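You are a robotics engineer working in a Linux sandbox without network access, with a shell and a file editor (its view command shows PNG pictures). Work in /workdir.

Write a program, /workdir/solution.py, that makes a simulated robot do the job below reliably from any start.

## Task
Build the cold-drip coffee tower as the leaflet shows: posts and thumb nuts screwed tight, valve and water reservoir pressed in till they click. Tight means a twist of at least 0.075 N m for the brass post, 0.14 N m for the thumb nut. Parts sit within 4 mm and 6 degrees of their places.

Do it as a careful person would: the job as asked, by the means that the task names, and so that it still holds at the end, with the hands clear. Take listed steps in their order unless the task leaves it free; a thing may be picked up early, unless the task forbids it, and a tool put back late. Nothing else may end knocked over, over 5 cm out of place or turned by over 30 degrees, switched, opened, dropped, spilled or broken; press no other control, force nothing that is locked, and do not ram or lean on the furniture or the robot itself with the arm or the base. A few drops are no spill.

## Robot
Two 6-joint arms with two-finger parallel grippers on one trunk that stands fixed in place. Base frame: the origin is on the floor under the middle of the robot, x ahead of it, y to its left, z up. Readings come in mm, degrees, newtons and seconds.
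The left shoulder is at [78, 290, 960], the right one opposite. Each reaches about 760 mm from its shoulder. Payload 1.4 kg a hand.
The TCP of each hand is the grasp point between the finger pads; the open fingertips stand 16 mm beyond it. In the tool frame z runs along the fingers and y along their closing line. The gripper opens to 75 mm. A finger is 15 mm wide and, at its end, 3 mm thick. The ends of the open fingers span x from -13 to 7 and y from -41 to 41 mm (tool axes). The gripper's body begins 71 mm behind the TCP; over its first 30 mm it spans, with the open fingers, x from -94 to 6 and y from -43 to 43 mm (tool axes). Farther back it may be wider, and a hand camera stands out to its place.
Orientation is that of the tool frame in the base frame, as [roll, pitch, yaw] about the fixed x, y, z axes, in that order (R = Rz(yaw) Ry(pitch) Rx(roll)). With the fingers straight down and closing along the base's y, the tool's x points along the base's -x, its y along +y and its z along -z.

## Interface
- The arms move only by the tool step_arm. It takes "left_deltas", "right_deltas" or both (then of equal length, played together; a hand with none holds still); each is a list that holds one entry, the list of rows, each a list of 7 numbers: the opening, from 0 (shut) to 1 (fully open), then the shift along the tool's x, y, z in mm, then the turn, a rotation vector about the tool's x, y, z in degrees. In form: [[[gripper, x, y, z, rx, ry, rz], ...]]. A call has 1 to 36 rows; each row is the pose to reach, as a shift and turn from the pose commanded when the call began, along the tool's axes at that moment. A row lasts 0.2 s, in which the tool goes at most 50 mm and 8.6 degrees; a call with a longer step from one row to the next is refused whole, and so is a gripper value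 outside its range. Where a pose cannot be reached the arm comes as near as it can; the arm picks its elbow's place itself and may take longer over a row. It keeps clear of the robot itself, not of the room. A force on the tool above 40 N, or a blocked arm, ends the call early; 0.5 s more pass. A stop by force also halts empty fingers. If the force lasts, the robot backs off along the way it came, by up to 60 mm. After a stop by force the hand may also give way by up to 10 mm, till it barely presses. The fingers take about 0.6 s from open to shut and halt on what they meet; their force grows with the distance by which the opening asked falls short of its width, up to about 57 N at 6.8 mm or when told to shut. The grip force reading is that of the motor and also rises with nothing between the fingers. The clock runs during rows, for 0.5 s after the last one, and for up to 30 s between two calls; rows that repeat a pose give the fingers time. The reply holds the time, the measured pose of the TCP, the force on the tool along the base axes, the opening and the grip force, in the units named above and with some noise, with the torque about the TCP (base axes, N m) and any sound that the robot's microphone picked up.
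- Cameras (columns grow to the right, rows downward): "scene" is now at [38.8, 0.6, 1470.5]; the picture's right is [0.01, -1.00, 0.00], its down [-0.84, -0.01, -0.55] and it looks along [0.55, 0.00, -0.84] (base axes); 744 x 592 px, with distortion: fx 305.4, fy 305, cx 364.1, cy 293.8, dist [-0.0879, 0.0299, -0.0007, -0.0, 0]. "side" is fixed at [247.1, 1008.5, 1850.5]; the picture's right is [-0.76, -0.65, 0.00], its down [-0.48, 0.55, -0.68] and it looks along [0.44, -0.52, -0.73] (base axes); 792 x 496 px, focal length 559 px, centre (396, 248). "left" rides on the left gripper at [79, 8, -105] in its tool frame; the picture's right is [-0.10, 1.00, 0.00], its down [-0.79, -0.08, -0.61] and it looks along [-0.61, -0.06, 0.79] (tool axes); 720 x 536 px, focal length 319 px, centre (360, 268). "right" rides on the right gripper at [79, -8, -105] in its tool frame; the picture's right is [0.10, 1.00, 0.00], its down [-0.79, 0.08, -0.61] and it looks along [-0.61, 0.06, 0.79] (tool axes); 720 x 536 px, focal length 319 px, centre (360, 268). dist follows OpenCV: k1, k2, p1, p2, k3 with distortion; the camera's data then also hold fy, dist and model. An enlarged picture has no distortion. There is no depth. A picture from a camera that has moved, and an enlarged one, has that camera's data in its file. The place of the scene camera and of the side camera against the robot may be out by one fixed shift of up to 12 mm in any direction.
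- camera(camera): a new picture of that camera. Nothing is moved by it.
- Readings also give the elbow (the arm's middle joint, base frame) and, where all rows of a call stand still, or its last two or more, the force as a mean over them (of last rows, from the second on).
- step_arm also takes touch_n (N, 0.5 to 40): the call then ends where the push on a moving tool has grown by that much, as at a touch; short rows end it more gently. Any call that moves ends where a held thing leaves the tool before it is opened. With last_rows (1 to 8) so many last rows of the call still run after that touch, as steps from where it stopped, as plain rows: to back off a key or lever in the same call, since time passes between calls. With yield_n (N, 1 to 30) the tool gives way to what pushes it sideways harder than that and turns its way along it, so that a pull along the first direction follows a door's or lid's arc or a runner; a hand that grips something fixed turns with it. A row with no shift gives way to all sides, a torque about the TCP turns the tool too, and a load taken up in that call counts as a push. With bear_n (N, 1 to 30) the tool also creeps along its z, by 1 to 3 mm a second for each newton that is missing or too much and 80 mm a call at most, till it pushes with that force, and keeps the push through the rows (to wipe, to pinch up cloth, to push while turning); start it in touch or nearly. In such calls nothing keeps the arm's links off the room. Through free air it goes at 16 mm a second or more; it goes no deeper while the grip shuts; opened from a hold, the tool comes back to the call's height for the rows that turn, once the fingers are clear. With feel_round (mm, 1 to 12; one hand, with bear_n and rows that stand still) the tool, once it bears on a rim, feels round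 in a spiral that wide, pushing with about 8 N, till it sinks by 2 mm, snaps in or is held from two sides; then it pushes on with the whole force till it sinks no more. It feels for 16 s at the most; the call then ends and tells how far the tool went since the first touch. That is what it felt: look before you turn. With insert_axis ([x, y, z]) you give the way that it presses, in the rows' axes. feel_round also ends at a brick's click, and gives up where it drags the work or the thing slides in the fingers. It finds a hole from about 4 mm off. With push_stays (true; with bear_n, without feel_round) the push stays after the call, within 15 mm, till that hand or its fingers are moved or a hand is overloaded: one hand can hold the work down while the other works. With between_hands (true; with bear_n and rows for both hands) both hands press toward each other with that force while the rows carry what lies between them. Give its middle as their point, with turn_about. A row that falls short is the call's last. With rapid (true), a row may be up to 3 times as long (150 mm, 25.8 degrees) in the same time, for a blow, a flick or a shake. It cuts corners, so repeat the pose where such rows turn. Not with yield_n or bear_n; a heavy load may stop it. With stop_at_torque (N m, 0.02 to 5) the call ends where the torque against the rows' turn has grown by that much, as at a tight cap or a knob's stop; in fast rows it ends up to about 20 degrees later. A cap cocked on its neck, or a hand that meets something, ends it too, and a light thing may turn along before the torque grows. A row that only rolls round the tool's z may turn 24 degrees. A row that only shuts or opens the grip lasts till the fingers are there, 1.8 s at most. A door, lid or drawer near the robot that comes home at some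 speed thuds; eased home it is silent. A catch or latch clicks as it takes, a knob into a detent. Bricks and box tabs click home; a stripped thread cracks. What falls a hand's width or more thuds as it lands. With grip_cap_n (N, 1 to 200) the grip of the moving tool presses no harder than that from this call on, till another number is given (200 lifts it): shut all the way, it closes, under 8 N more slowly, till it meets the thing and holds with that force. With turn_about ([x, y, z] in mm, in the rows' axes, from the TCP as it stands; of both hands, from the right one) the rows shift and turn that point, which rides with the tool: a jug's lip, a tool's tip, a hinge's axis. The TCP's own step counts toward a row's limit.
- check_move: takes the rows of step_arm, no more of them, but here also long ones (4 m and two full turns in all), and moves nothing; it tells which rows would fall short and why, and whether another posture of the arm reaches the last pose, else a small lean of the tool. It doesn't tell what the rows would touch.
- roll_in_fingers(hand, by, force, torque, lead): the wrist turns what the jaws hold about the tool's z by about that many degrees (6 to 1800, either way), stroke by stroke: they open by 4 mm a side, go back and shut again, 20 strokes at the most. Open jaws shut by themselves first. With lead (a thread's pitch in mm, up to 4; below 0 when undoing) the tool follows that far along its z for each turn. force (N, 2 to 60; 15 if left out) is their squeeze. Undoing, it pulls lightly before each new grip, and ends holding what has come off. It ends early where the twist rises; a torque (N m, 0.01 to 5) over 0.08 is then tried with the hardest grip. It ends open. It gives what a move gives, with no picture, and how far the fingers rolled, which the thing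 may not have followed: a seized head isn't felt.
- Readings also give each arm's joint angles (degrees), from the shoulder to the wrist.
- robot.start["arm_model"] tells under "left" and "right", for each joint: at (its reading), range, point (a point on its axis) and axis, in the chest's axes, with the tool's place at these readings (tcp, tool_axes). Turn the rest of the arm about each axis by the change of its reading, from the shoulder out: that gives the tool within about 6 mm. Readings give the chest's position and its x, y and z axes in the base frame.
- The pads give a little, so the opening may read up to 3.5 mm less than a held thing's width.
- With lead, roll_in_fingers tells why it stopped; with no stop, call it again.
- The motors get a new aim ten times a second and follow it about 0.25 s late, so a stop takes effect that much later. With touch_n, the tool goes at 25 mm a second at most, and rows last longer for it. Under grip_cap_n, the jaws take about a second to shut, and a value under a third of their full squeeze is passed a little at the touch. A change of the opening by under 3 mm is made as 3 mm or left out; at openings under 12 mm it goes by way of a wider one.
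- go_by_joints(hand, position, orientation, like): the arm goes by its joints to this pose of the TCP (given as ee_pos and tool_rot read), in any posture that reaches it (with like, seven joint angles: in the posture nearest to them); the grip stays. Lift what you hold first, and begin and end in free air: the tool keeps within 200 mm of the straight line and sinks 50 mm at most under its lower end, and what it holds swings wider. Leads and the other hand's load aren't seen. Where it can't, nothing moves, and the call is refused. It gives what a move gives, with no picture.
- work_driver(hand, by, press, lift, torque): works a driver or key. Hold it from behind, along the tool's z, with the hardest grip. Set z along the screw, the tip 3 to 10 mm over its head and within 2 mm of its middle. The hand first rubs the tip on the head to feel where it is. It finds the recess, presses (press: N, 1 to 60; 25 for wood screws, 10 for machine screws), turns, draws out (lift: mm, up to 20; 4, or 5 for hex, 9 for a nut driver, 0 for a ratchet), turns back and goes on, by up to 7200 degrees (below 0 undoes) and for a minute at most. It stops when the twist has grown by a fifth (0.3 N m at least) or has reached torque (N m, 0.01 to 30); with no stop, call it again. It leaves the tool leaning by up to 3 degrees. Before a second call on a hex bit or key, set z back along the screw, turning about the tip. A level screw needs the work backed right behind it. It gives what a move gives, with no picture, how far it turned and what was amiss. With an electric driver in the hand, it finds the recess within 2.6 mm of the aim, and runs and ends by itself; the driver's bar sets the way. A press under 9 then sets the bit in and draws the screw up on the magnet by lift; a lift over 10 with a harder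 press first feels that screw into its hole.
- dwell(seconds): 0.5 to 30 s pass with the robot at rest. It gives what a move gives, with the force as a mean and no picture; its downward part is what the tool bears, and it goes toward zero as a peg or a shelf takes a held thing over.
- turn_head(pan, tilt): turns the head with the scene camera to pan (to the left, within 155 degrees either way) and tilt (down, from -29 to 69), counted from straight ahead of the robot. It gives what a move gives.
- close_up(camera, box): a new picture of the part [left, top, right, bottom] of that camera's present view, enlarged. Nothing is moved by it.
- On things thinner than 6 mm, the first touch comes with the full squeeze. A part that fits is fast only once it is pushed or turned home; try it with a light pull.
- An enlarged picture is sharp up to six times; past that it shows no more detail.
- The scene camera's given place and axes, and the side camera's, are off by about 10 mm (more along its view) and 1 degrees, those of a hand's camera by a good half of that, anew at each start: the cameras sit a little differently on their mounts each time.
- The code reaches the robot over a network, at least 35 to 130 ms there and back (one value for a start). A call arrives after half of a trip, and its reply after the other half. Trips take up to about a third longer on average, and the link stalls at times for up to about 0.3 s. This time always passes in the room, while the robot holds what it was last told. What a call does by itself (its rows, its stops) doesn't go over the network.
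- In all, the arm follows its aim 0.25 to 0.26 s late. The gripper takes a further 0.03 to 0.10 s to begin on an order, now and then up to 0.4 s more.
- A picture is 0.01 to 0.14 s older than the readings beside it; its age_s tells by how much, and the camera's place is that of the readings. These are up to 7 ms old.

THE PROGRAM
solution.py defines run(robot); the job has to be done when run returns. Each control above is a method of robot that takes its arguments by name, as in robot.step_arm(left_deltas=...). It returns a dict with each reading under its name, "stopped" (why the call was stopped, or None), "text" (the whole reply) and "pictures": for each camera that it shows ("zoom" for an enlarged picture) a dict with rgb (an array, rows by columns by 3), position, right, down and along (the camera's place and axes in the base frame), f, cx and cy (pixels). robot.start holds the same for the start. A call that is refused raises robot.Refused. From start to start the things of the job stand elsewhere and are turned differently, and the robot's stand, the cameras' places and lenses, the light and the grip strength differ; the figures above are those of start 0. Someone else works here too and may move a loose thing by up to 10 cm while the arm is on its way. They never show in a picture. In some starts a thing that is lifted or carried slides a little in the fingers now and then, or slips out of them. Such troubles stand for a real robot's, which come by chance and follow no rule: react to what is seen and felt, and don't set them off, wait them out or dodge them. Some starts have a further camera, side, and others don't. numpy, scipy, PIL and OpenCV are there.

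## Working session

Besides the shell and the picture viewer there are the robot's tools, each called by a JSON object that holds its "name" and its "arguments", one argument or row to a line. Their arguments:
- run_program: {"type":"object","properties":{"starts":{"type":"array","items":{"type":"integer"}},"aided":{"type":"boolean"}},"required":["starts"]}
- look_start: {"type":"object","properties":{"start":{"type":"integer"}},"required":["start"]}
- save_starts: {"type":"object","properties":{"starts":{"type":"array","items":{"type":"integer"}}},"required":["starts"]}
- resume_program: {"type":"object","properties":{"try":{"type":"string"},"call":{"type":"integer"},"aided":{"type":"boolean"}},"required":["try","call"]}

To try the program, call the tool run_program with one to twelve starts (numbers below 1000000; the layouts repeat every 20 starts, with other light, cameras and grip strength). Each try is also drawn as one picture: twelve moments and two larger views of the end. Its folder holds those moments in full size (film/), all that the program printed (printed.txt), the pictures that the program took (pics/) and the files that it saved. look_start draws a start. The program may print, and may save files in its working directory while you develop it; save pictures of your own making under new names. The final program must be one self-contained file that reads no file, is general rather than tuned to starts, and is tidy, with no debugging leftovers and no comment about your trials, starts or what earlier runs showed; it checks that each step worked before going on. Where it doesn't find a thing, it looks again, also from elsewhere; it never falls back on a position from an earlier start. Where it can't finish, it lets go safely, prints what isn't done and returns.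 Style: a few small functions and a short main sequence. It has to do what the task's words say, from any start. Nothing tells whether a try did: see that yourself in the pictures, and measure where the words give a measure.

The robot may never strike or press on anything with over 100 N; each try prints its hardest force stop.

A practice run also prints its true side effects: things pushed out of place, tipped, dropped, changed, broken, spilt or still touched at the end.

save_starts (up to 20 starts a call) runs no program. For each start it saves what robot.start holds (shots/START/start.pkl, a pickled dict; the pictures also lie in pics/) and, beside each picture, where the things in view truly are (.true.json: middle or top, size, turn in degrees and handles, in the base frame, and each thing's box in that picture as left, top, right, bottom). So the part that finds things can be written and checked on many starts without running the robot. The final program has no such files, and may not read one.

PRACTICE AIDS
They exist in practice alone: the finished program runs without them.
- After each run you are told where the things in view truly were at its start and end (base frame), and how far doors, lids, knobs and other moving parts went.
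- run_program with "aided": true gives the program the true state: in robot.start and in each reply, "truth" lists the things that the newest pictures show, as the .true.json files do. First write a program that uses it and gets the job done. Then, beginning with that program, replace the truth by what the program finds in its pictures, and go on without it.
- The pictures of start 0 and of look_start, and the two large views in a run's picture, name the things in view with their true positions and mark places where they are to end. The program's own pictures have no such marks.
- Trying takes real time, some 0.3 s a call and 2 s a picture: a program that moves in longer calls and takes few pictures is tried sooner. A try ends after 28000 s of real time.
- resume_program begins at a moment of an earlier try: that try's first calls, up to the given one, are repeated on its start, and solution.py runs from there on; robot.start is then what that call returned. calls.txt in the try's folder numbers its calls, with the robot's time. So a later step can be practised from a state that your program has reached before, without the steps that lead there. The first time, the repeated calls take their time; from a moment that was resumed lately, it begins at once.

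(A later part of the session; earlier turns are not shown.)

```bash
cd /workdir/dev && wc -l src/*.py && cat src/10_geometry.py src/20_solids.py src/25_parts.py
```

```text
  180 src/10_geometry.py
  214 src/20_solids.py
   77 src/25_parts.py
  200 src/30_vision.py
  209 src/40_arm.py
  179 src/45_cell.py
  171 src/50_grips.py
  183 src/60_survey.py
  195 src/70_handling.py
  125 src/80_fastening.py
   61 src/90_main.py
 1794 total
"""Builds the cold-drip coffee tower. Lengths are in mm, angles in degrees, forces in N.

Every part is a known solid whose edges are fitted to the pictures. The same fit tells where
the hands truly are, so each grasp and each insertion is lined up by sight and checked by sight.
"""
import collections
import contextlib
import functools
import itertools

import cv2
import numpy as np
from scipy.optimize import least_squares
from scipy.spatial import ConvexHull
from scipy.spatial.transform import Rotation

TABLE = 740.0
UP = np.array([0.0, 0.0, 1.0])
DICE = np.random.default_rng(0)


class Trouble(Exception):
    """A step did not work out."""


class NoWay(Trouble):
    """No free path was found."""


# ---------------------------------------------------------------- geometry

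def unit(v):
    v = np.asarray(v, float)
    return v / np.maximum(np.linalg.norm(v, axis=-1, keepdims=True), 1e-12)


def length(v):
    return np.linalg.norm(v, axis=-1)


def first(row):
    return row[0]


def turn(vector):
    """Rotation matrix of a rotation vector."""
    return cv2.Rodrigues(np.radians(np.asarray(vector, float)))[0]


def turn_vector(R):
    return Rotation.from_matrix(R[..., :3, :3]).as_rotvec(degrees=True)


def rot(axis, angle):
    return turn(np.eye(3)["xyz".index(axis)] * angle)


def pose(R=np.eye(3), p=(0, 0, 0)):
    T = np.eye(4)
    T[:3, :3], T[:3, 3] = R, p
    return T


def shift(*p):
    return pose(p=np.ravel(p))


def inv(T):
    return pose(T[:3, :3].T, -T[:3, :3].T @ T[:3, 3])


def apply(T, points):
    return np.asarray(points, float) @ T[:3, :3].T + T[:3, 3]


def about(point, R):
    """The rotation R about a point."""
    return pose(R, point - R @ point)


def blend(A, B, share):
    R = turn(share * turn_vector(B[:3, :3] @ A[:3, :3].T)) @ A[:3, :3]
    return pose(R, A[:3, 3] + share * (B[:3, 3] - A[:3, 3]))


def angle_between(a, b):
    return np.degrees(np.arccos(np.clip(unit(a) @ unit(b), -1, 1)))


def swing(a, b):
    """The smallest rotation that takes direction a to direction b."""
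    return turn(unit(np.cross(a, b)) * angle_between(a, b))


def bearing(v):
    return np.degrees(np.arctan2(v[1], v[0]))


def wrap(angle, period=360):
    return (angle + period / 2) % period - period / 2


# ---------------------------------------------------------------- arm kinematics

JOINT_LOW = np.array([-148, -88, 2, -88, 2, -118.0])
JOINT_HIGH = np.array([173, 118, 175, 88, 178, 118.0])
JOINT_LEVERS = np.array([10, 10, 8, 5, 4, 2.5])  # about the most mm that the hand moves for a degree
UPPER_ARM, FOREARM, WRIST_LINK = 264.0, np.array([245.0, 0, 60.0]), 74.0
WRIST_IN_TOOL = np.array([-44.0, 0, -166.3])
FLANGE = pose(rot("y", 90)) @ shift(-WRIST_IN_TOOL)
CAMERA_IN_TOOL = np.array([79.5, 0, -104.8])


def arm_root(side):
    return np.array([60.0, 300.0 * side, 960.0])


def link_frames(side, q):
    """Frames of the six links and of the tool; side is 1 for left, -1 for right."""
    steps = [("z", -side * q[0], arm_root(side)), ("y", q[1], (20, 0, 0)),
             ("y", q[2] - 90, (0, 0, UPPER_ARM)), ("y", q[3], FOREARM),
             ("z", side * (q[4] - 90), (WRIST_LINK, 0, 0)), ("x", -side * q[5], (0, 0, 0))]
    links = [pose(rot(axis, angle), offset) for axis, angle, offset in steps] + [FLANGE]
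    return list(itertools.accumulate(links, np.matmul))


def forward(side, q):
    return link_frames(side, q)[-1]


def joint_axes(side, frames):
    signed = zip(frames, (2, 1, 1, 1, 2, 0), (-side, 1, 1, 1, side, -side))
    return np.array([sign * F[:3, k] for F, k, sign in signed])


def jacobian(side, q, point=None):
    """Shift of a point on the tool (mm) and its turn (radians), per radian of each joint."""
    frames = link_frames(side, q)
    axes = joint_axes(side, frames)
    point = frames[-1][:3, 3] if point is None else point
    return np.vstack([np.cross(axes, point - np.array(frames)[:6, :3, 3]).T, axes.T])


def inverse(side, T):
    """Joint angles for a tool pose, or None when it is out of reach."""
    wrist = apply(T, WRIST_IN_TOOL) - arm_root(side)
    L = rot("z", -bearing(wrist)) @ T[:3, :3] @ FLANGE[:3, :3].T
    pitch, yaw = np.arctan2(-L[2, 0], L[0, 0]), np.arcsin(np.clip(L[1, 0], -1, 1))
    r = length(wrist[:2]) - 20 - WRIST_LINK * np.cos(pitch)
    z = wrist[2] + WRIST_LINK * np.sin(pitch)
    a, b, d = UPPER_ARM, length(FOREARM), np.hypot(r, z)
    if not a - b < d < a + b:
        return None
    shoulder = np.arctan2(r, z) - np.arccos((a * a + d * d - b * b) / (2 * a * d))
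    elbow = np.arccos((d * d - a * a - b * b) / (2 * a * b)) + np.arctan2(FOREARM[2], FOREARM[0])
    q = [0, shoulder, elbow, pitch - shoulder - elbow, side * yaw, side * np.arctan2(L[1, 2], L[1, 1])]
    return np.degrees(q) + [-side * bearing(wrist), 0, 0, 90, 90, 0]


def joint_margin(q):
    """How far a posture is from the joint limits and from the stretched arm."""
    return -99.0 if q is None else min((q - JOINT_LOW).min(), (JOINT_HIGH - q).min(), (q[2] - 22) / 2)


def span(change):
    """About how many mm the hand moves for a change of posture."""
    return length(change * JOINT_LEVERS)


def densely(postures, step):
    """The postures, with more between them about every step mm."""
    legs = [np.linspace(a, b, int(span(b - a) / step) + 2)[1:] for a, b in zip(postures, postures[1:])]
    return np.vstack([postures[0]] + legs)


def tool_pose(p, heading, dip, roll=0):
    """The tool at p, pointing toward a heading and dip degrees below the horizontal."""
    return pose(rot("z", heading) @ rot("y", 90 + dip) @ rot("z", roll), p)


# ---------------------------------------------------------------- solids

class Solid:
    """A flat figure (an outline, then its holes) swept into space, with a signed distance map."""

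    def __init__(self, loops, at):
        self.loops, self.at = [np.array(loop, float) for loop in loops], at
        low, high = self.loops[0].min(0), self.loops[0].max(0)
        self.cell = max(0.2, (high - low).max() / 600)
        self.corner = low - 12
        mask = np.zeros(np.ceil((high + 12 - self.corner) / self.cell).astype(int)[::-1], np.uint8)
        for k, loop in enumerate(self.loops):
            cv2.fillPoly(mask, [np.round((loop - self.corner) / self.cell).astype(np.int32)], int(k == 0))
        outside, inside = (cv2.distanceTransform(m, cv2.DIST_L2, 5) for m in (1 - mask, mask))
        self.field = (outside - np.maximum(inside - 1, 0)) * self.cell

    def flat_distance(self, a, b):
        u, v = (a - self.corner[0]) / self.cell, (b - self.corner[1]) / self.cell
        cu, cv = np.clip(u, 0, self.field.shape[1] - 1), np.clip(v, 0, self.field.shape[0] - 1)
        near = self.field[(cv + 0.5).astype(int), (cu + 0.5).astype(int)]
        return near + np.hypot(u - cu, v - cv) * self.cell


def along(a, b, step):
    """Evenly spread points between a and b, with the line's direction at each."""
    n = int(length(np.subtract(b, a)) / step + 0.6)
    points = a + np.outer((np.arange(n) + 0.5) / max(n, 1), np.subtract(b, a))
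    return np.hstack([points, np.tile(unit(np.subtract(b, a)), (n, 1))])


def corners(loop):
    """Each vertex of a loop with the one after it, and whether the loop bends sharply there."""
    for before, here, after in zip(np.roll(loop, 1, 0), loop, np.roll(loop, -1, 0)):
        yield here, after, angle_between(here - before, after - here) > 32


class Lathe(Solid):
    """A solid of revolution about z; the profile (radius, height) runs anticlockwise."""

    def __init__(self, profile, at=np.eye(4)):
        super().__init__([profile], at)
        (_, z0), (r, z1) = self.loops[0].min(0), self.loops[0].max(0)
        self.box = np.array([[-r, -r, z0], [r, r, z1]])

    def distance(self, P):
        return self.flat_distance(np.hypot(P[..., 0], P[..., 1]), P[..., 2])

    def edges(self, eye, step):
        """Rows of point and tangent on the rims, and on the outline as seen from the eye."""
        rows = []
        for (r, z), (r2, z2), sharp in corners(self.loops[0]):
            if sharp and r > 1:
                a = np.linspace(0, 2 * np.pi, max(10, int(6.3 * r / step)), endpoint=False)
                rows.append(np.c_[r * np.cos(a), r * np.sin(a), z + 0 * a, -np.sin(a), np.cos(a), 0 * a])
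            if z2 != z and max(r, r2) > 1:
                cosine = (r + (r2 - r) / (z2 - z) * (eye[2] - z)) / max(length(eye[:2]), 1e-6)
                for sign in (-1, 1) if abs(cosine) < 1 else ():
                    a = np.arctan2(eye[1], eye[0]) + sign * np.arccos(cosine)
                    ray = np.array([np.cos(a), np.sin(a), 0])
                    rows.append(along(r * ray + z * UP, r2 * ray + z2 * UP, step * 0.7))
        return np.vstack(rows)


class Slab(Solid):
    """A flat figure in x and y, extruded from z0 to z1."""

    def __init__(self, loops, z0, z1, at=np.eye(4)):
        super().__init__(loops, at)
        self.box = np.array([[*self.loops[0].min(0), z0], [*self.loops[0].max(0), z1]])

    def distance(self, P):
        a = self.flat_distance(P[..., 0], P[..., 1])
        b = np.maximum(self.box[0, 2] - P[..., 2], P[..., 2] - self.box[1, 2])
        return np.minimum(np.maximum(a, b), 0) + np.hypot(np.maximum(a, 0), np.maximum(b, 0))

    def edges(self, eye, step):
        rows, (z0, z1) = [], self.box[:, 2]
        for loop in self.loops:
            closed = np.vstack([loop, loop[:1]])
            run = np.r_[0, np.cumsum(length(np.diff(closed, axis=0)))]
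            n = max(12, int(run[-1] / step))
            s = (np.arange(n) + 0.5) * run[-1] / n
            x, y = (np.interp(s, run, closed[:, k]) for k in (0, 1))
            tangent = unit(np.diff(closed, axis=0))[np.searchsorted(run, s) - 1]
            rows += [np.c_[x, y, z + 0 * s, tangent, 0 * s] for z in (z0, z1)]
            rows += [along(np.r_[p, z0], np.r_[p, z1], step) for p, _, sharp in corners(loop) if sharp]
        return np.vstack(rows)


class Hull:
    """A convex solid that only hides things and takes up room."""

    def __init__(self, points):
        self.at, self.planes = np.eye(4), np.unique(ConvexHull(points).equations.round(5), axis=0)
        self.box = np.array([np.min(points, 0), np.max(points, 0)], float)

    def distance(self, P):
        return (P @ self.planes[:, :3].T + self.planes[:, 3]).max(-1)


class Balls:
    """A cluster of spheres, given as rows of centre and radius."""

    def __init__(self, rows):
        self.at, self.rows = np.eye(4), np.array(rows, float)
        centres, radii = self.rows[:, :3], self.rows[:, 3:]
        self.box = np.array([(centres - radii).min(0), (centres + radii).max(0)])

    def distance(self, P):
        return (length(P[..., None, :] - self.rows[:, :3]) - self.rows[:, 3]).min(-1)


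class Wire:
    """A line of edges that takes up no room."""

    def __init__(self, points):
        self.at, self.points = np.eye(4), np.array(points, float)
        self.box = np.array([self.points.min(0), self.points.max(0)])

    def distance(self, P):
        return np.full(P.shape[:-1], np.inf)

    def edges(self, eye, step):
        return np.vstack([along(a, b, step / 2) for a, b in zip(self.points, self.points[1:])])


@functools.cache
def skin(solid):
    """Rows of point and radius that cover a solid's surface, for measuring its distance from others."""
    if isinstance(solid, Balls):
        return solid.rows
    step = np.clip(np.ptp(solid.box, axis=0).prod() ** (1 / 3) / 3, 7, 20)
    axes = [np.linspace(low, high, int((high - low) / step) + 2) for low, high in solid.box.T]
    P = np.stack(np.meshgrid(*axes), -1).reshape(-1, 3)
    P = P[np.abs(solid.distance(P) - 0.25 * step) < 0.5 * step]
    for _ in range(4):
        normal = unit(np.stack([solid.distance(P + d) - solid.distance(P - d) for d in np.eye(3) / 2], -1))
        P = P - normal * solid.distance(P)[:, None]
    return np.c_[apply(solid.at, P), np.zeros(len(P))]


def cuboid(x0, x1, y0, y1, z0, z1):
    return list(itertools.product((x0, x1), (y0, y1), (z0, z1)))


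def arc(x, y, r, a0=0, a1=352.5):
    a = np.radians(np.linspace(a0, a1, int(abs(a1 - a0) / 7.5) + 2))
    return np.c_[x + r * np.cos(a), y + r * np.sin(a)]


def rectangle(x0, x1, y0, y1):
    return [(x0, y0), (x1, y0), (x1, y1), (x0, y1)]


class Body:
    """A rigid thing made of solids. T is its pose in its parent, or in the room if it has none."""

    def __init__(self, name, solids=(), T=None, parent=None):
        self.name, self.solids, self.T, self.parent = name, list(solids), T, parent

    @property
    def world(self):
        return self.T if self.parent is None else self.parent.world @ self.T

    @property
    def middle(self):
        solid = self.solids[0]
        return apply(self.world @ solid.at, solid.box.mean(0))

    def chain(self):
        return [self] + (self.parent.chain() if self.parent else [])

    def attach(self, parent):
        self.T, self.parent = self.world if parent is None else inv(parent.world) @ self.world, parent

    def skin(self, margin=0):
        rows = np.vstack([skin(solid) for solid in self.solids])
        return np.c_[apply(self.world, rows[:, :3]), rows[:, 3] + margin]

    def distance(self, points, limit=130):
        """Distance of each point from the body, as far as the limit."""
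        found, world = np.full(len(points), float(limit)), self.world
        for solid in self.solids:
            P = apply(inv(world @ solid.at), points)
            near = ((P > solid.box[0] - limit) & (P < solid.box[1] + limit)).all(1)
            if near.any():
                found[near] = np.minimum(found[near], solid.distance(P[near]))
        return found

    def edges(self, eye, step):
        rows = []
        for solid in self.solids:
            T = self.world @ solid.at
            local = solid.edges(apply(inv(T), eye), step)
            rows.append(np.hstack([apply(T, local[:, :3]), local[:, 3:] @ T[:3, :3].T]))
        return np.vstack(rows)

    def hides(self, points, eye, margin):
        """Which of the points lie behind this body, grown by a margin, as seen from the eye."""
        hidden = np.zeros(len(points), bool)
        for solid in self.solids:
            back = inv(self.world @ solid.at)
            P = apply(back, points)
            ray = apply(back, eye) - P
            D = unit(ray) + 1e-9
            ends = (solid.box[:, None] + np.array([-1, 1])[:, None, None] * max(margin, 0) - P) / D
            t0, t1 = np.maximum(ends.min(0).max(1), 0), np.minimum(ends.max(0).min(1), length(ray) - 45)
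            hit = np.flatnonzero((t1 > t0) & ~hidden)
            if len(hit):
                t = t0[hit, None] + (t1 - t0)[hit, None] * np.linspace(0.02, 0.99, 40) ** 1.3
                hidden[hit] = solid.distance(P[hit, None] + t[..., None] * D[hit, None]).min(1) < margin
        return hidden


# ---------------------------------------------------------------- the parts

POST_SPAN = 75.0
BASE_TOP, BLOCK_TOP = 20.0, 24.0


def shelf(half_width, disc, hole, eye):
    a, r = np.degrees(np.arcsin(half_width / disc)), 9
    half = np.vstack([arc(90 - r, r - half_width, r, -90, 0), arc(90 - r, half_width - r, r, 0, 90),
                      arc(0, 0, disc, a, 180 - a)])
    holes = [arc(0, 0, hole), arc(POST_SPAN, 0, eye), arc(-POST_SPAN, 0, eye)]
    return [Slab([np.vstack([half, -half])] + holes, 0, 12)]


STUD = [(0, 0), (2.9, 0), (2.9, 10), (2.1, 11), (0, 11)]
SHAPES = {
    "base": [Slab([rectangle(-94.8, 94.8, -49.7, 49.7)], 6, BASE_TOP - 0.3),
             Lathe(rectangle(33.2, 37.7, 0, 5.8), shift(0, 0, BASE_TOP)),
             Lathe(STUD, shift(POST_SPAN, 0, BASE_TOP)), Lathe(STUD, shift(-POST_SPAN, 0, BASE_TOP)),
             Slab([rectangle(-93, 93, -48, 48)], 0, 9)],
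    "block": [Slab([rectangle(-110, 110, -65, 65), arc(-70, 25, 8.5), arc(-75, -40, 7.1)], 0, BLOCK_TOP)],
    "wide shelf": shelf(15, 36, 18.2, 6.2),
    "narrow shelf": shelf(15, 28, 7.2, 3.7),
    "post": [Lathe([(0, 0), (7.9, 0), (7.9, 90), (5.5, 90), (5.5, 204.5), (2.9, 206.3), (2.9, 223), (2.1, 224), (0, 224)])],
    "flask": [Lathe([(0, 0), (29.5, 0), (32, 4), (32, 36), (18.7, 59), (19.5, 59), (19.5, 66), (18.7, 66), (22, 75),
                     (19.5, 75), (16.5, 66), (0, 40)])],
    "chamber": [Lathe([(0, 0), (16, 0), (17.5, 1.5), (17.5, 16), (26, 16), (26, 66), (23, 66), (23, 19), (0, 19)])],
    "filter": [Lathe([(0, 0), (21.5, 0), (21.5, 4), (2.8, 4), (2.8, 24), (5.5, 24), (5.5, 38), (0, 38)])],
    "spreader": [Lathe([(0, 0), (21.6, 0), (21.6, 7), (27, 7), (27, 19), (23.4, 19), (23.4, 9), (0, 9)])],
    "nut": [Lathe([(0, 0), (10.9, 0), (10.9, 17.6), (7.2, 23.1), (0, 23.1)])],
    "valve": [Lathe([(0, 0), (1.8, 0), (6.5, 8.5), (6.5, 22), (15.8, 22), (15.8, 48), (9.5, 48), (8.2, 46), (8.2, 30), (0, 30)])],
    "reservoir": [Lathe([(0, 0), (7, 0), (7, 15), (16, 15), (29, 29), (29, 85), (26, 85), (26, 32), (0, 20)])],
    "cover": [Lathe([(0, 0), (25, 0), (25, 7), (30, 7), (30, 12), (8, 12), (8, 27), (6, 29), (0, 29)])],
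}
WEIGHTS = {"post": 1.0, "flask": 0.8, "reservoir": 0.6}
TINTS = {"base": (-22, 19, 3), "block": (32, 12, 7), "wide shelf": (5, 34, 26), "narrow shelf": (-14, 21, 5), "post": (0, 23, 36),
         "flask": (7, 2, -8), "chamber": (-9, 19, 19), "filter": (26, 9, -15), "spreader": (20, 10, -6), "nut": (-30, 12, -3),
         "valve": (9, 18, 37), "reservoir": (19, 2, -24), "cover": (-26, 19, 6)}  # Lab colours, less the table's
PEGS = {"post": [(20, 35, BLOCK_TOP), (85, 35, BLOCK_TOP)], "nut": [(10, -40, BLOCK_TOP), (75, -40, BLOCK_TOP)],
        "valve": [(-75, -40, 2)], "reservoir": [(-70, 25, 9)]}  # where the block has room for parts

# The furniture, measured from the front left corner of the table top: x into the table, y to the left.
TABLE_EDGES = [Wire([(300, 0, 0), (0, 0, 0), (0, -548.5, 0), (300, -849, 0)]), Wire([(0, 0, -26), (0, -548.5, -26), (300, -849, -26)])]
SHEET, BRACE = pose(rot("y", -60.5), (-93, 0, 0)), [(-94, 0), (84, 0), (24, 213)]
FURNITURE = {
    "table": [Hull([(x, y, z) for x, y in ((0, 0), (0, -549), (594, -1145), (1160, -1145), (1160, 0)) for z in (0, -25)])],
    "counter": [Hull(cuboid(27, 1200, 0, 600, 148, 180)), Hull(cuboid(60, 1200, 12, 600, -300, 150)),
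                Hull(cuboid(400, 900, 55, 550, 180, 420)), Hull(cuboid(65, 130, 150, 285, 180, 355))],
    "leaflet": [Slab([rectangle(0, 303, -210, 210)], 0, 2, SHEET), Slab([rectangle(-94, 93, -210, 210)], 0, 2)]
    + [Slab([BRACE], y - 1, y + 1, pose(rot("x", 90))) for y in (-126, 126)],
}
LEAFLETS = [shift(495, -217, 0), pose(rot("z", 180), (495, -665, 0))]  # where to look for them


# ---------------------------------------------------------------- the robot's shape

def finger(side):
    """One finger, with its inner face at y = 0. A section is its z, least and greatest x, and thickness."""
    sections = [(15.5, -7.5, 6.8, 3), (-15, -30, 7, 8), (-37, -47, 7, 18), (-50, -93, 7, 24), (-78, -93, 7, 26)]
    return [Hull([p for z, x0, x1, thick in pair for p in cuboid(x0, x1, 0, side * thick, z, z)])
            for pair in zip(sections, sections[1:])]


FINGER_OUTLINE = np.array([(-45.3, 0.7, -40.1), (-33.5, 1.1, -19.4), (-16.7, 0, -0.1), (-4, 0, 14), (5.9, 0.2, 14.7),
                           (6.7, 2.7, 14.6), (6.8, 7.5, -12.7), (7.1, 16.5, -34.8), (7.4, 23, -51.2)])
FINGERS, FINGERTIP = [finger(1), finger(-1)], np.array([6.0, 0, 15])
PALM = [Hull(cuboid(-94, 6, -43, 43, -101, -71)),
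        Balls([(x, 0, -118, 13) for x in (0, 20, 40, 60)] + [(87, y, -116, 19) for y in (-7, 7)] + [(-92, 0, -96, 22)])]
LINKS = [[Balls([(0, 0, -45, 50), (20, 0, 0, 52)])],
         [Balls([(0, 0, z, 44) for z in range(44, 264, 44)])],
         [Balls([(0, 0, 0, 52)] + [(x, 0, 60, 40) for x in range(45, 245, 40)])],
         [Balls([(0, 0, 0, 47), (40, 0, 60, 40), (74, 0, 50, 36), (74, 0, 72, 42)])],
         [Balls([(x, 0, 0, 37) for x in (-15, 15, 45)])]]
TRUNK = [Hull(cuboid(-90, 165, -400, 400, 840, 895)), Hull(cuboid(-100, -20, -40, 40, 890, 1500)),
         Hull(cuboid(-100, 70, -70, 70, 1400, 1520))]
```

```bash
cd /workdir/dev && cat src/00*.py src/40_arm.py src/45_cell.py
```

```text
# ---------------------------------------------------------------- an arm

LINK_WEIGHTS = np.array([0, 12.8, 8.8, 4.4, 3.9, 6.9])
LINK_CENTRES = [(0, 0, 0), (0, 0, 132), (122, 0, 30), (74, 0, 0), (35, 0, 0), (90, 0, -5)]
STIFFNESS = np.array([1.4, 1.4, 1.4, 0.17, 0.17, 0.17])  # N m for each degree that a motor trails its command
FLEX = np.array([0.04, 0.048, 0.031, 0.23, 0.25, 0.23])  # degrees that a link bends beyond its motor, per N m
PLAY, DRAG = 0.12, np.array([0.5, 0.5, 0.5, 0.02, 0.02, 0.02])  # a link's play, and the torque that makes it trail
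FRICTION, LOAD_FRICTION = np.array([0.25, 0.25, 0.2, 0.3, 0.3, 0.3]), np.array([0, 0.05, 0.05, 0.2, 0.2, 0])
ERROR_SPREAD = np.array([[10, 10, 1.5, 0.2, 0.2, 1],  # the arm's place against the scene camera's map
                         [0.4, 0.4, 0.4, 4, 3, 3],  # offsets of the joints
                         [0, 0.006, 0.006, 0.03, 0.04, 0],  # more flex
                         [12, 6, 4, 0.3, 0.7, 0.4]])  # skew
SKEW_LIMIT = 11.3


def moments(side, q, points, forces):
    """Torque (N m) of each force, at its point, about each joint."""
    frames = link_frames(side, q)
    levers = np.asarray(points)[:, None] - np.array(frames)[:6, :3, 3]
    return (np.cross(levers, np.asarray(forces)[:, None]) * joint_axes(side, frames)).sum(2) / 1000


def own_weight(side, q):
    centres = [apply(F, centre) for F, centre in zip(link_frames(side, q), LINK_CENTRES)]
    return np.tril(moments(side, q, centres, np.outer(LINK_WEIGHTS, -UP))).sum(0)


def eased(path, steps):
    """Resamples a path, whose legs take these many rows at full speed, with a soft start and stop."""
    run = np.r_[0, np.cumsum(steps + 1e-6)]
    count = int(run[-1]) + 3
    speed = np.minimum(1, (np.minimum(np.arange(count), np.arange(count)[::-1]) + 0.5) / 2)
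    return np.array([np.interp(np.cumsum(speed) / speed.sum() * run[-1], run, joint) for joint in np.transpose(path)]).T


class Arm:
    """An arm's shape, its true posture, and commands that make up for its soft and sticky joints."""

    def __init__(self, robot, name, side):
        self.robot, self.name, self.side = robot, name, side
        self.frame = Body("frame", T=np.eye(4))
        self.links = [Body("link", solids, parent=self.frame) for solids in LINKS]
        self.hand = Body("hand", PALM, parent=self.frame)
        self.fingers = [Body("finger", solids, parent=self.hand) for solids in FINGERS]
        self.errors, self.samples = np.zeros((4, 6)), []
        self.way, self.sag, self.drag = np.zeros(6), np.array([0, -0.2, -0.35, 0, 0, 0]), np.zeros(6)
        self.opening, self.held, self.push = 75.0, None, 0.0
        self.command = self.read_joints(robot.start)
        self.camera = Body(name, T=inv(forward(side, self.command)) @ given_pose(robot.start["pictures"][name]), parent=self.hand)
        self.absorb(robot.start)

    @property
    def bodies(self):
        return self.links + [self.hand] + self.fingers

    @property
    def root(self):
        return pose(turn(self.errors[0, 3:]), self.errors[0, :3] + TABLE * UP) @ shift(-TABLE * UP)

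    def read_joints(self, reply):
        """The joint angles, with their rounding refined by the tool's position."""
        q = np.delete(reply[self.name + "_joint angles"], 2)
        J = np.radians(jacobian(self.side, q)[:3])
        return q + J.T @ np.linalg.solve(J @ J.T + 20 * np.eye(3), reply[self.name + "_ee_pos"] - forward(self.side, q)[:3, 3])

    def load_torques(self, q, push):
        """The torques from the held part's weight, and from pushing down with it or with the fingertips."""
        point = FINGERTIP if self.held is None else apply(inv(self.hand.world), self.held.middle)
        weight = 0 if self.held is None else WEIGHTS.get(self.held.name, 0.3)
        return moments(self.side, q, [apply(forward(self.side, q), point)], [(push - weight) * UP])[0]

    def skew(self, reading):
        """The part of the joints' error that acts like a shift and turn of the whole arm."""
        twist = np.r_[self.errors[3, :3], np.radians(self.errors[3, 3:])]
        change = np.degrees(np.linalg.solve(jacobian(self.side, reading, arm_root(self.side)), twist))
        return change * SKEW_LIMIT / max(length(change), SKEW_LIMIT)

    def give(self, torques, way):
        """The part of the joints' error that comes from offset, bending and play."""
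        torques = torques - DRAG * way
        return self.errors[1] + (FLEX + self.errors[2]) * torques + PLAY * np.tanh(torques / 0.05)

    def true_posture(self, reading, torques, way):
        return reading + self.skew(reading) + self.give(torques, way)

    def reading_for(self, q, give, rounds=6):
        reading = q - give
        for _ in range(rounds):
            reading = q - give - self.skew(reading)
        return reading

    def lead(self, torques):
        """Degrees by which each joint's command has to be ahead of it, in the way that it moves."""
        return self.sag + self.way * (FRICTION + LOAD_FRICTION * np.abs(torques) + self.drag)

    def absorb(self, reply):
        self.reading, self.gap = self.read_joints(reply), reply[self.name + "_finger_gap"]
        weight = own_weight(self.side, self.reading + self.errors[1])
        self.yielded = self.reading - self.command + self.lead(weight)
        self.torques = weight + STIFFNESS * (self.yielded - np.clip(self.yielded, -0.3, 0.3))
        self.posture = self.true_posture(self.reading, self.torques, self.way)
        self.show(self.posture, self.gap)

    def show(self, q, gap):
        """Puts the arm's bodies into a posture."""
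        frames = link_frames(self.side, q)
        for body, T in zip(self.bodies, frames[:5] + [frames[6], shift(0, gap / 2, 0), shift(0, -gap / 2, 0)]):
            body.T = T

    def posture_for(self, T, margin=1.0):
        q = inverse(self.side, inv(self.frame.T) @ T)
        return q if self.margin(q) >= margin else None

    def margin(self, q):
        """The joint margin of a posture and, near the limits, of its reading too."""
        margin = joint_margin(q)
        return min(margin, joint_margin(self.reading_for(q, self.errors[1], 1))) if -2 < margin < 14 else margin

    def learn(self):
        """Refits the arm's errors to all poses in which the hand was seen, the present one included."""
        def misfit(scaled):
            self.errors = scaled.reshape(4, 6) * ERROR_SPREAD
            root = self.root
            E = np.array([inv(seen) @ root @ forward(self.side, self.true_posture(*state)) for *state, seen in self.samples])
            off = forward(self.side, self.true_posture(q, own_weight(self.side, q), np.zeros(6))) - truest
            return np.r_[E[:, :3, 3].ravel() / 0.7, turn_vector(E).ravel() / 0.15, off[:3, 3] / 1.5, scaled]

        truest = tool_pose((420, 300 * self.side, 810), 0, 85)  # where the readings are nearest to the truth
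        q = inverse(self.side, truest)
        self.samples.append((self.reading, self.torques, self.way.copy(), self.hand.world))
        start = (self.errors / np.maximum(ERROR_SPREAD, 1e-9)).ravel()
        misfit(least_squares(misfit, start, loss="soft_l1", f_scale=1.5, xtol=1e-3, ftol=1e-3).x)
        self.frame.T, self.posture = self.root, self.true_posture(self.reading, self.torques, self.way)
        self.show(self.posture, self.gap)

    def send(self, postures, push=0.0):
        """One row for each posture. A joint's command leads by its friction, in the way it moves, and by its load."""
        rows, origin, turning_point = [], inv(forward(self.side, self.command)), self.posture
        for q, self.push in zip(postures, np.linspace(self.push, push, len(postures) + 1)[1:]):
            self.way = np.where(np.abs(q - turning_point) * JOINT_LEVERS > 0.8, np.sign(q - turning_point), self.way)
            turning_point = np.where((q - turning_point) * self.way > 0, q, turning_point)
            load = self.load_torques(q, self.push)
            torques = own_weight(self.side, q) + load
            self.command = self.reading_for(q, self.give(torques, self.way)) + self.lead(torques) - load / STIFFNESS
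            step = origin @ forward(self.side, self.command)
            rows.append([*step[:3, 3], *turn_vector(step)])
        return self.step(rows)

    def step(self, rows, **options):
        rows = [[float(x) for x in (self.opening / 75, *row)] for row in rows]
        reply = self.robot.step_arm(**{self.name + "_deltas": [rows]}, rapid=True, **options)
        self.absorb(reply)
        if reply["stopped"]:
            self.relax()
            raise Trouble(f"the {self.name} arm was stopped: {reply['stopped']}")
        return reply

    def relax(self):
        """Commands the pose that the arm reads, so that it pushes nothing and the command is known again."""
        self.command, self.way, self.push = self.reading, np.zeros(6), 0.0
        T = forward(self.side, self.command)
        angles = Rotation.from_matrix(T[:3, :3]).as_euler("xyz", degrees=True)
        with contextlib.suppress(self.robot.Refused):
            self.absorb(self.robot.go_by_joints(hand=self.name, position=T[:3, 3].tolist(), orientation=angles.tolist(),
                                                like=np.insert(self.command, 2, 0).tolist()))

    def follow(self, path, pace, free=False):
        """Moves through the postures at up to pace mm, and a fifth as many degrees, a row.

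        A move in free air teaches the arm how far its joints trail.
        """
        path, pace, half = np.array([self.posture, *path]), np.broadcast_to(pace, len(path)), len(path) // 2
        poses = np.array([forward(self.side, q) for q in path])
        turns = length(turn_vector(poses[:-1, :3, :3].transpose(0, 2, 1) @ poses[1:, :3, :3]))
        steps = np.max([length(np.diff(poses[:, :3, 3], axis=0)), 5 * turns, 5 * np.abs(np.diff(path, axis=0)).max(1)], 0) / pace
        if half and (steps.sum() > 32 or turns.sum() > 170):
            self.follow(path[1:half + 1], pace[:half])
            return self.follow(path[half + 1:], pace[half:], free)
        self.send([*eased(path, steps), path[-1]])
        miss = np.clip(path[-1] - self.posture, -0.6, 0.6)
        telling = free & (((self.posture - path[0]) * self.way > 0.1) | (miss * self.way > 0))
        self.sag = np.clip(self.sag + 0.25 * miss * telling, -1.2, 1.2)
        self.drag = np.clip(self.drag + 0.25 * miss * telling * self.way, -0.5, 0.8)

    def glide(self, T, pace, free=False):
        """Moves the tool straight to a pose."""
        start = self.hand.world
        count = int(max(length(T[:3, 3] - start[:3, 3]) / 8, length(turn_vector(inv(start) @ T)) / 4)) + 1
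        path = [self.posture_for(blend(start, T, (k + 1) / count), -1) for k in range(count)]
        if any(q is None for q in path):
            raise Trouble(f"the {self.name} arm cannot reach that far")
        self.follow(path, pace, free)

    def home_in(self, T, pace):
        """Glides to a pose in free air, and corrects what that missed."""
        for _ in range(3):
            self.glide(T, pace, free=True)
            if length((T - self.hand.world)[:3, 3]) < 1.6:
                return

    def grip(self, force):
        self.opening = 0.0
        self.step([np.zeros(6)], grip_cap_n=force)

    def spread(self, opening):
        self.opening = min(opening, 75.0)
        self.step([np.zeros(6)])


# ---------------------------------------------------------------- the work cell

PARKED = np.array([-60.0, -20, 70, 60, 90, 0])
TILE = np.array([700, 546])  # the pixels that each enlarged picture adds to a panorama
CALIBRATION_POSES = [(340, 0, 65, 0), (340, -30, 50, 35), (290, -10, 80, -25), (350, 35, 60, 25), (400, 40, 40, -30),
                     (470, 0, 40, 0)]  # distance from the shoulder, heading, dip and roll


class Router:
    """Finds a path of postures that keeps room mm clear, or near its ends about as much as they have themselves."""

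    def __init__(self, arm, goal, room, clearance):
        self.arm, self.room, self.clearance, self.ends = arm, room, clearance, np.array([arm.posture, goal])
        at_ends = clearance(self.ends)
        self.least = np.clip(1, at_ends - 5, at_ends - 0.7)

    def is_free(self, a, b):
        for path in (densely([a, b], step) for step in (100, 14)):
            wanted = (self.least + 0.06 * span(path[:, None] - self.ends)).min(1)
            if (self.clearance(path) < np.minimum(wanted, self.room)).any():
                return False
        return True

    def stray(self, q):
        """A random posture near this one, more likely up and back."""
        T, size = forward(self.arm.side, q), DICE.choice((15, 40, 100))
        move = DICE.random(3) @ [UP, -T[:3, 2], 0.6 * DICE.normal(size=3)]
        return inverse(self.arm.side, pose(turn(DICE.normal(0, DICE.random() * size / 4, 3)) @ T[:3, :3], T[:3, 3] + size * move))

    def shorten(self, path):
        leap = next(k for k in range(len(path) - 1, 0, -1) if k == 1 or self.is_free(path[0], path[k]))
        return [path[0], *(self.shorten(path[leap:]) if leap < len(path) - 1 else path[-1:])]

    def find(self):
        """Grows branches from both ends till two of them can be joined."""
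        if self.is_free(*self.ends):
            return self.ends
        trees = [[[q]] for q in self.ends]
        for side in (0, 1) * 600:
            branch = trees[side][int(len(trees[side]) * DICE.random() ** 0.7)]
            q = self.stray(branch[-1])
            if self.arm.margin(q) > min(5, self.arm.margin(branch[-1])) and self.is_free(branch[-1], q):
                trees[side].append(branch + [q])
                other = max(trees[1 - side], key=lambda other: len(other) * DICE.random())
                if self.is_free(q, other[-1]):
                    return self.shorten((branch + [q] + other[::-1])[::1 - 2 * side])
        raise NoWay(f"no free way for the {self.arm.name} arm")


class Cell:
    """The robot and all that is known to be round it."""

    def __init__(self, robot):
        self.robot = robot
        self.arms = [Arm(robot, "left", 1), Arm(robot, "right", -1)]
        self.head = Body("scene", T=given_pose(robot.start["pictures"]["scene"]))
        self.furniture = [Body("trunk", TRUNK, np.eye(4))]
        self.missing, self.parts = [Body(name, SHAPES[name]) for name in SHAPES for _ in PEGS.get(name, "1")], []
        self.base, self.block = self.missing[:2]

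    def other(self, arm):
        return self.arms[arm is self.arms[0]]

    def named(self, name):
        return [part for part in self.parts if part.name == name]

    def lose(self, part):
        self.parts.remove(part)
        self.missing.append(part)
        part.parent = None

    @property
    def movables(self):
        return self.parts + self.arms[0].bodies + self.arms[1].bodies

    def enlarged(self, camera, slope, spread):
        """An enlarged picture round a ray of the camera; slope and spread (upward) are tangents of angles."""
        lens = self.robot.start["pictures"][camera.name]
        size, (k1, k2), r2 = np.array(lens["rgb"].shape[1::-1]), lens.get("dist", (0, 0))[:2], slope @ slope
        half = size * np.clip(lens["f"] * spread / size[1], 1 / 12, 1 / 2.2)
        centre = np.clip([lens["cx"], lens["cy"]] + lens["f"] * slope * (1 + k1 * r2 + k2 * r2 ** 2), half, size - half)
        box = [int(x) for x in np.r_[centre - half, centre + half]]
        return self.robot.close_up(camera=camera.name, box=box)["pictures"]["zoom"]

    def view(self, camera, point=None, radius=0):
        """A new picture; if a point is given, an enlarged one of what lies within the radius of it."""
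        if point is None:
            return View(self.robot.camera(camera=camera.name)["pictures"][camera.name], camera)
        P = apply(inv(camera.world), point)
        depth = max(P[2], 1)
        return View(self.enlarged(camera, P[:2] / depth, radius * length(P) / depth ** 2), camera)

    def panorama(self, camera, points):
        """A view of all the points, put together from enlarged pictures."""
        P, f = apply(inv(camera.world), points), 1400 if camera is self.head else 750
        pixels = f * np.clip(P[:, :2] / np.maximum(P[:, 2:], 1), (-0.85, -0.65), (0.85, 0.65))
        counts = np.ceil((np.ptp(pixels, axis=0) + 0.15 * f) / TILE).astype(int)
        size = counts * TILE
        corner, rgb = (pixels.min(0) + pixels.max(0) - size) / 2, np.zeros((*size[::-1], 3), np.uint8)
        for index in np.ndindex(*counts):
            tile = self.enlarged(camera, (corner + np.add(index, 0.5) * TILE) / f, 0.53 * TILE[1] / f)
            k = f / tile["f"]
            warp = np.c_[k * np.eye(2), -corner - 0.5 - k * (np.array([tile["cx"], tile["cy"]]) - 0.5)]
            cv2.warpAffine(np.ascontiguousarray(tile["rgb"], np.uint8), warp, size, rgb, borderMode=cv2.BORDER_TRANSPARENT)
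        return View({"rgb": rgb, "f": f, "cx": -corner[0], "cy": -corner[1]}, camera)

    def refit(self, views, freedoms, doubt=1.5, reach=6.0):
        """Fits the cameras, which may be off by doubt mm, and the bodies that are given a freedom, to the views."""
        unknowns = [Unknown(body, spread, apply(body.T @ inv(body.world), body.middle)) for body, spread in freedoms.items()]
        cameras = [view.camera for view in views]
        for arm in self.arms:
            if arm.camera in cameras:
                arm.frame.T = arm.root
                unknowns.append(Unknown(arm.frame, [doubt] * 3 + [doubt / 5] * 3, arm.hand.world[:3, 3]))
        if self.head in cameras:
            unknowns.append(Unknown(self.head, [0.1] * 3 + [0.02] * 3))
        return fit(itertools.product(views, self.parts), unknowns, self.movables, reach)

    def look(self, arm, point, freedoms, reach=6.0):
        """Refits to pictures of the point from the arm's own camera, and from the others that have it in view."""
        views = [self.view(arm.camera), self.view(self.head, point, 130)]
        helper = self.other(arm).camera
        if angle_between(apply(inv(helper.world), point), UP) < 42:
            views.append(self.view(helper, point, 95))
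        return self.refit(views, freedoms, reach / 4, reach)

    def clearance(self, arm, postures, gap, ignore=(), caution=3):
        """For each posture, the least distance of the arm and its load from anything else."""
        load = [arm.held] if arm.held and arm.held not in ignore else []
        probes, own = [], []
        for q in postures:
            arm.show(q, gap)
            tip = np.vstack([arm.hand.skin(caution)] + [body.skin() for body in arm.fingers + load])
            own.append(min((link.distance(tip[::5, :3], 100) - tip[::5, 3]).min() for link in arm.links[:2]))
            probes.append(np.vstack([tip] + [link.skin(caution + 3) for link in arm.links[1:]]))
        arm.show(arm.posture, arm.gap)
        rows = np.vstack(probes)
        others = [b for b in self.furniture + self.movables if b not in arm.bodies + load and b not in ignore]
        distance = np.min([body.distance(rows[:, :3], 120) for body in others], 0) - rows[:, 3]
        return np.minimum(distance.reshape(len(probes), -1).min(1), own)

    def travel(self, arm, goal, room=20.0):
        """Moves to a posture round all that is in the way, and the more slowly the nearer it passes."""
        if goal is None:
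            raise Trouble(f"the {arm.name} arm cannot reach that far")
        clearance = functools.partial(self.clearance, arm, gap=max(arm.gap, arm.opening))
        path = densely(Router(arm, goal, room, clearance).find(), 20)[1:]
        arm.follow(path, np.clip(2.5 * clearance(path), 12, 45 if arm.held else 75), free=True)

    def park(self, arm):
        if length(arm.posture - PARKED) > 5:
            self.travel(arm, PARKED)

    def calibrate(self, arm):
        """Learns the arm's errors from pictures of the parts, taken in several postures."""
        ahead, doubt = unit((np.mean([part.middle for part in self.parts], 0) - arm_root(arm.side)) * [1, 1, 0]), 15.0
        for distance, heading, dip, roll in CALIBRATION_POSES:
            T = tool_pose(arm_root(arm.side) + distance * ahead, bearing(ahead) + heading * arm.side, dip, roll * arm.side)
            postures = (arm.posture_for(shift(0, 0, z) @ T, 8) for z in range(-50, 200, 25))
            q = next((q for q in postures if q is not None and self.clearance(arm, [q], 75)[0] > 25 + 2 * doubt), None)
            if q is not None:
                self.travel(arm, q, 20 + 2 * doubt)
                if agreement(self.refit([self.view(arm.camera)], {}, doubt, 3 * doubt)) > 0.45:
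                    arm.learn()
                    doubt = max(doubt / 3, 2.5)
                arm.frame.T = arm.root
        if len(arm.samples) < 3:
            raise Trouble(f"the {arm.name} hand's camera does not recognise the parts")

    def fit_mount(self, arm):
        """Finds where the camera sits on its hand, from the outline of the fingers at two openings."""
        sightings = []
        for opening in (20, 75):
            arm.spread(opening)
            outlines = [Body("outline", [Wire(FINGER_OUTLINE * [1, side, 1])], shift(0, side * arm.gap / 2, 0), arm.hand) for side in (1, -1)]
            sightings += itertools.product([self.view(arm.camera)], outlines)
        fit(sightings, [Unknown(arm.camera, [8, 8, 8, 0.5, 0.5, 0.5])], [], 25)

cat: 'src/00*.py': No such file or directory
```

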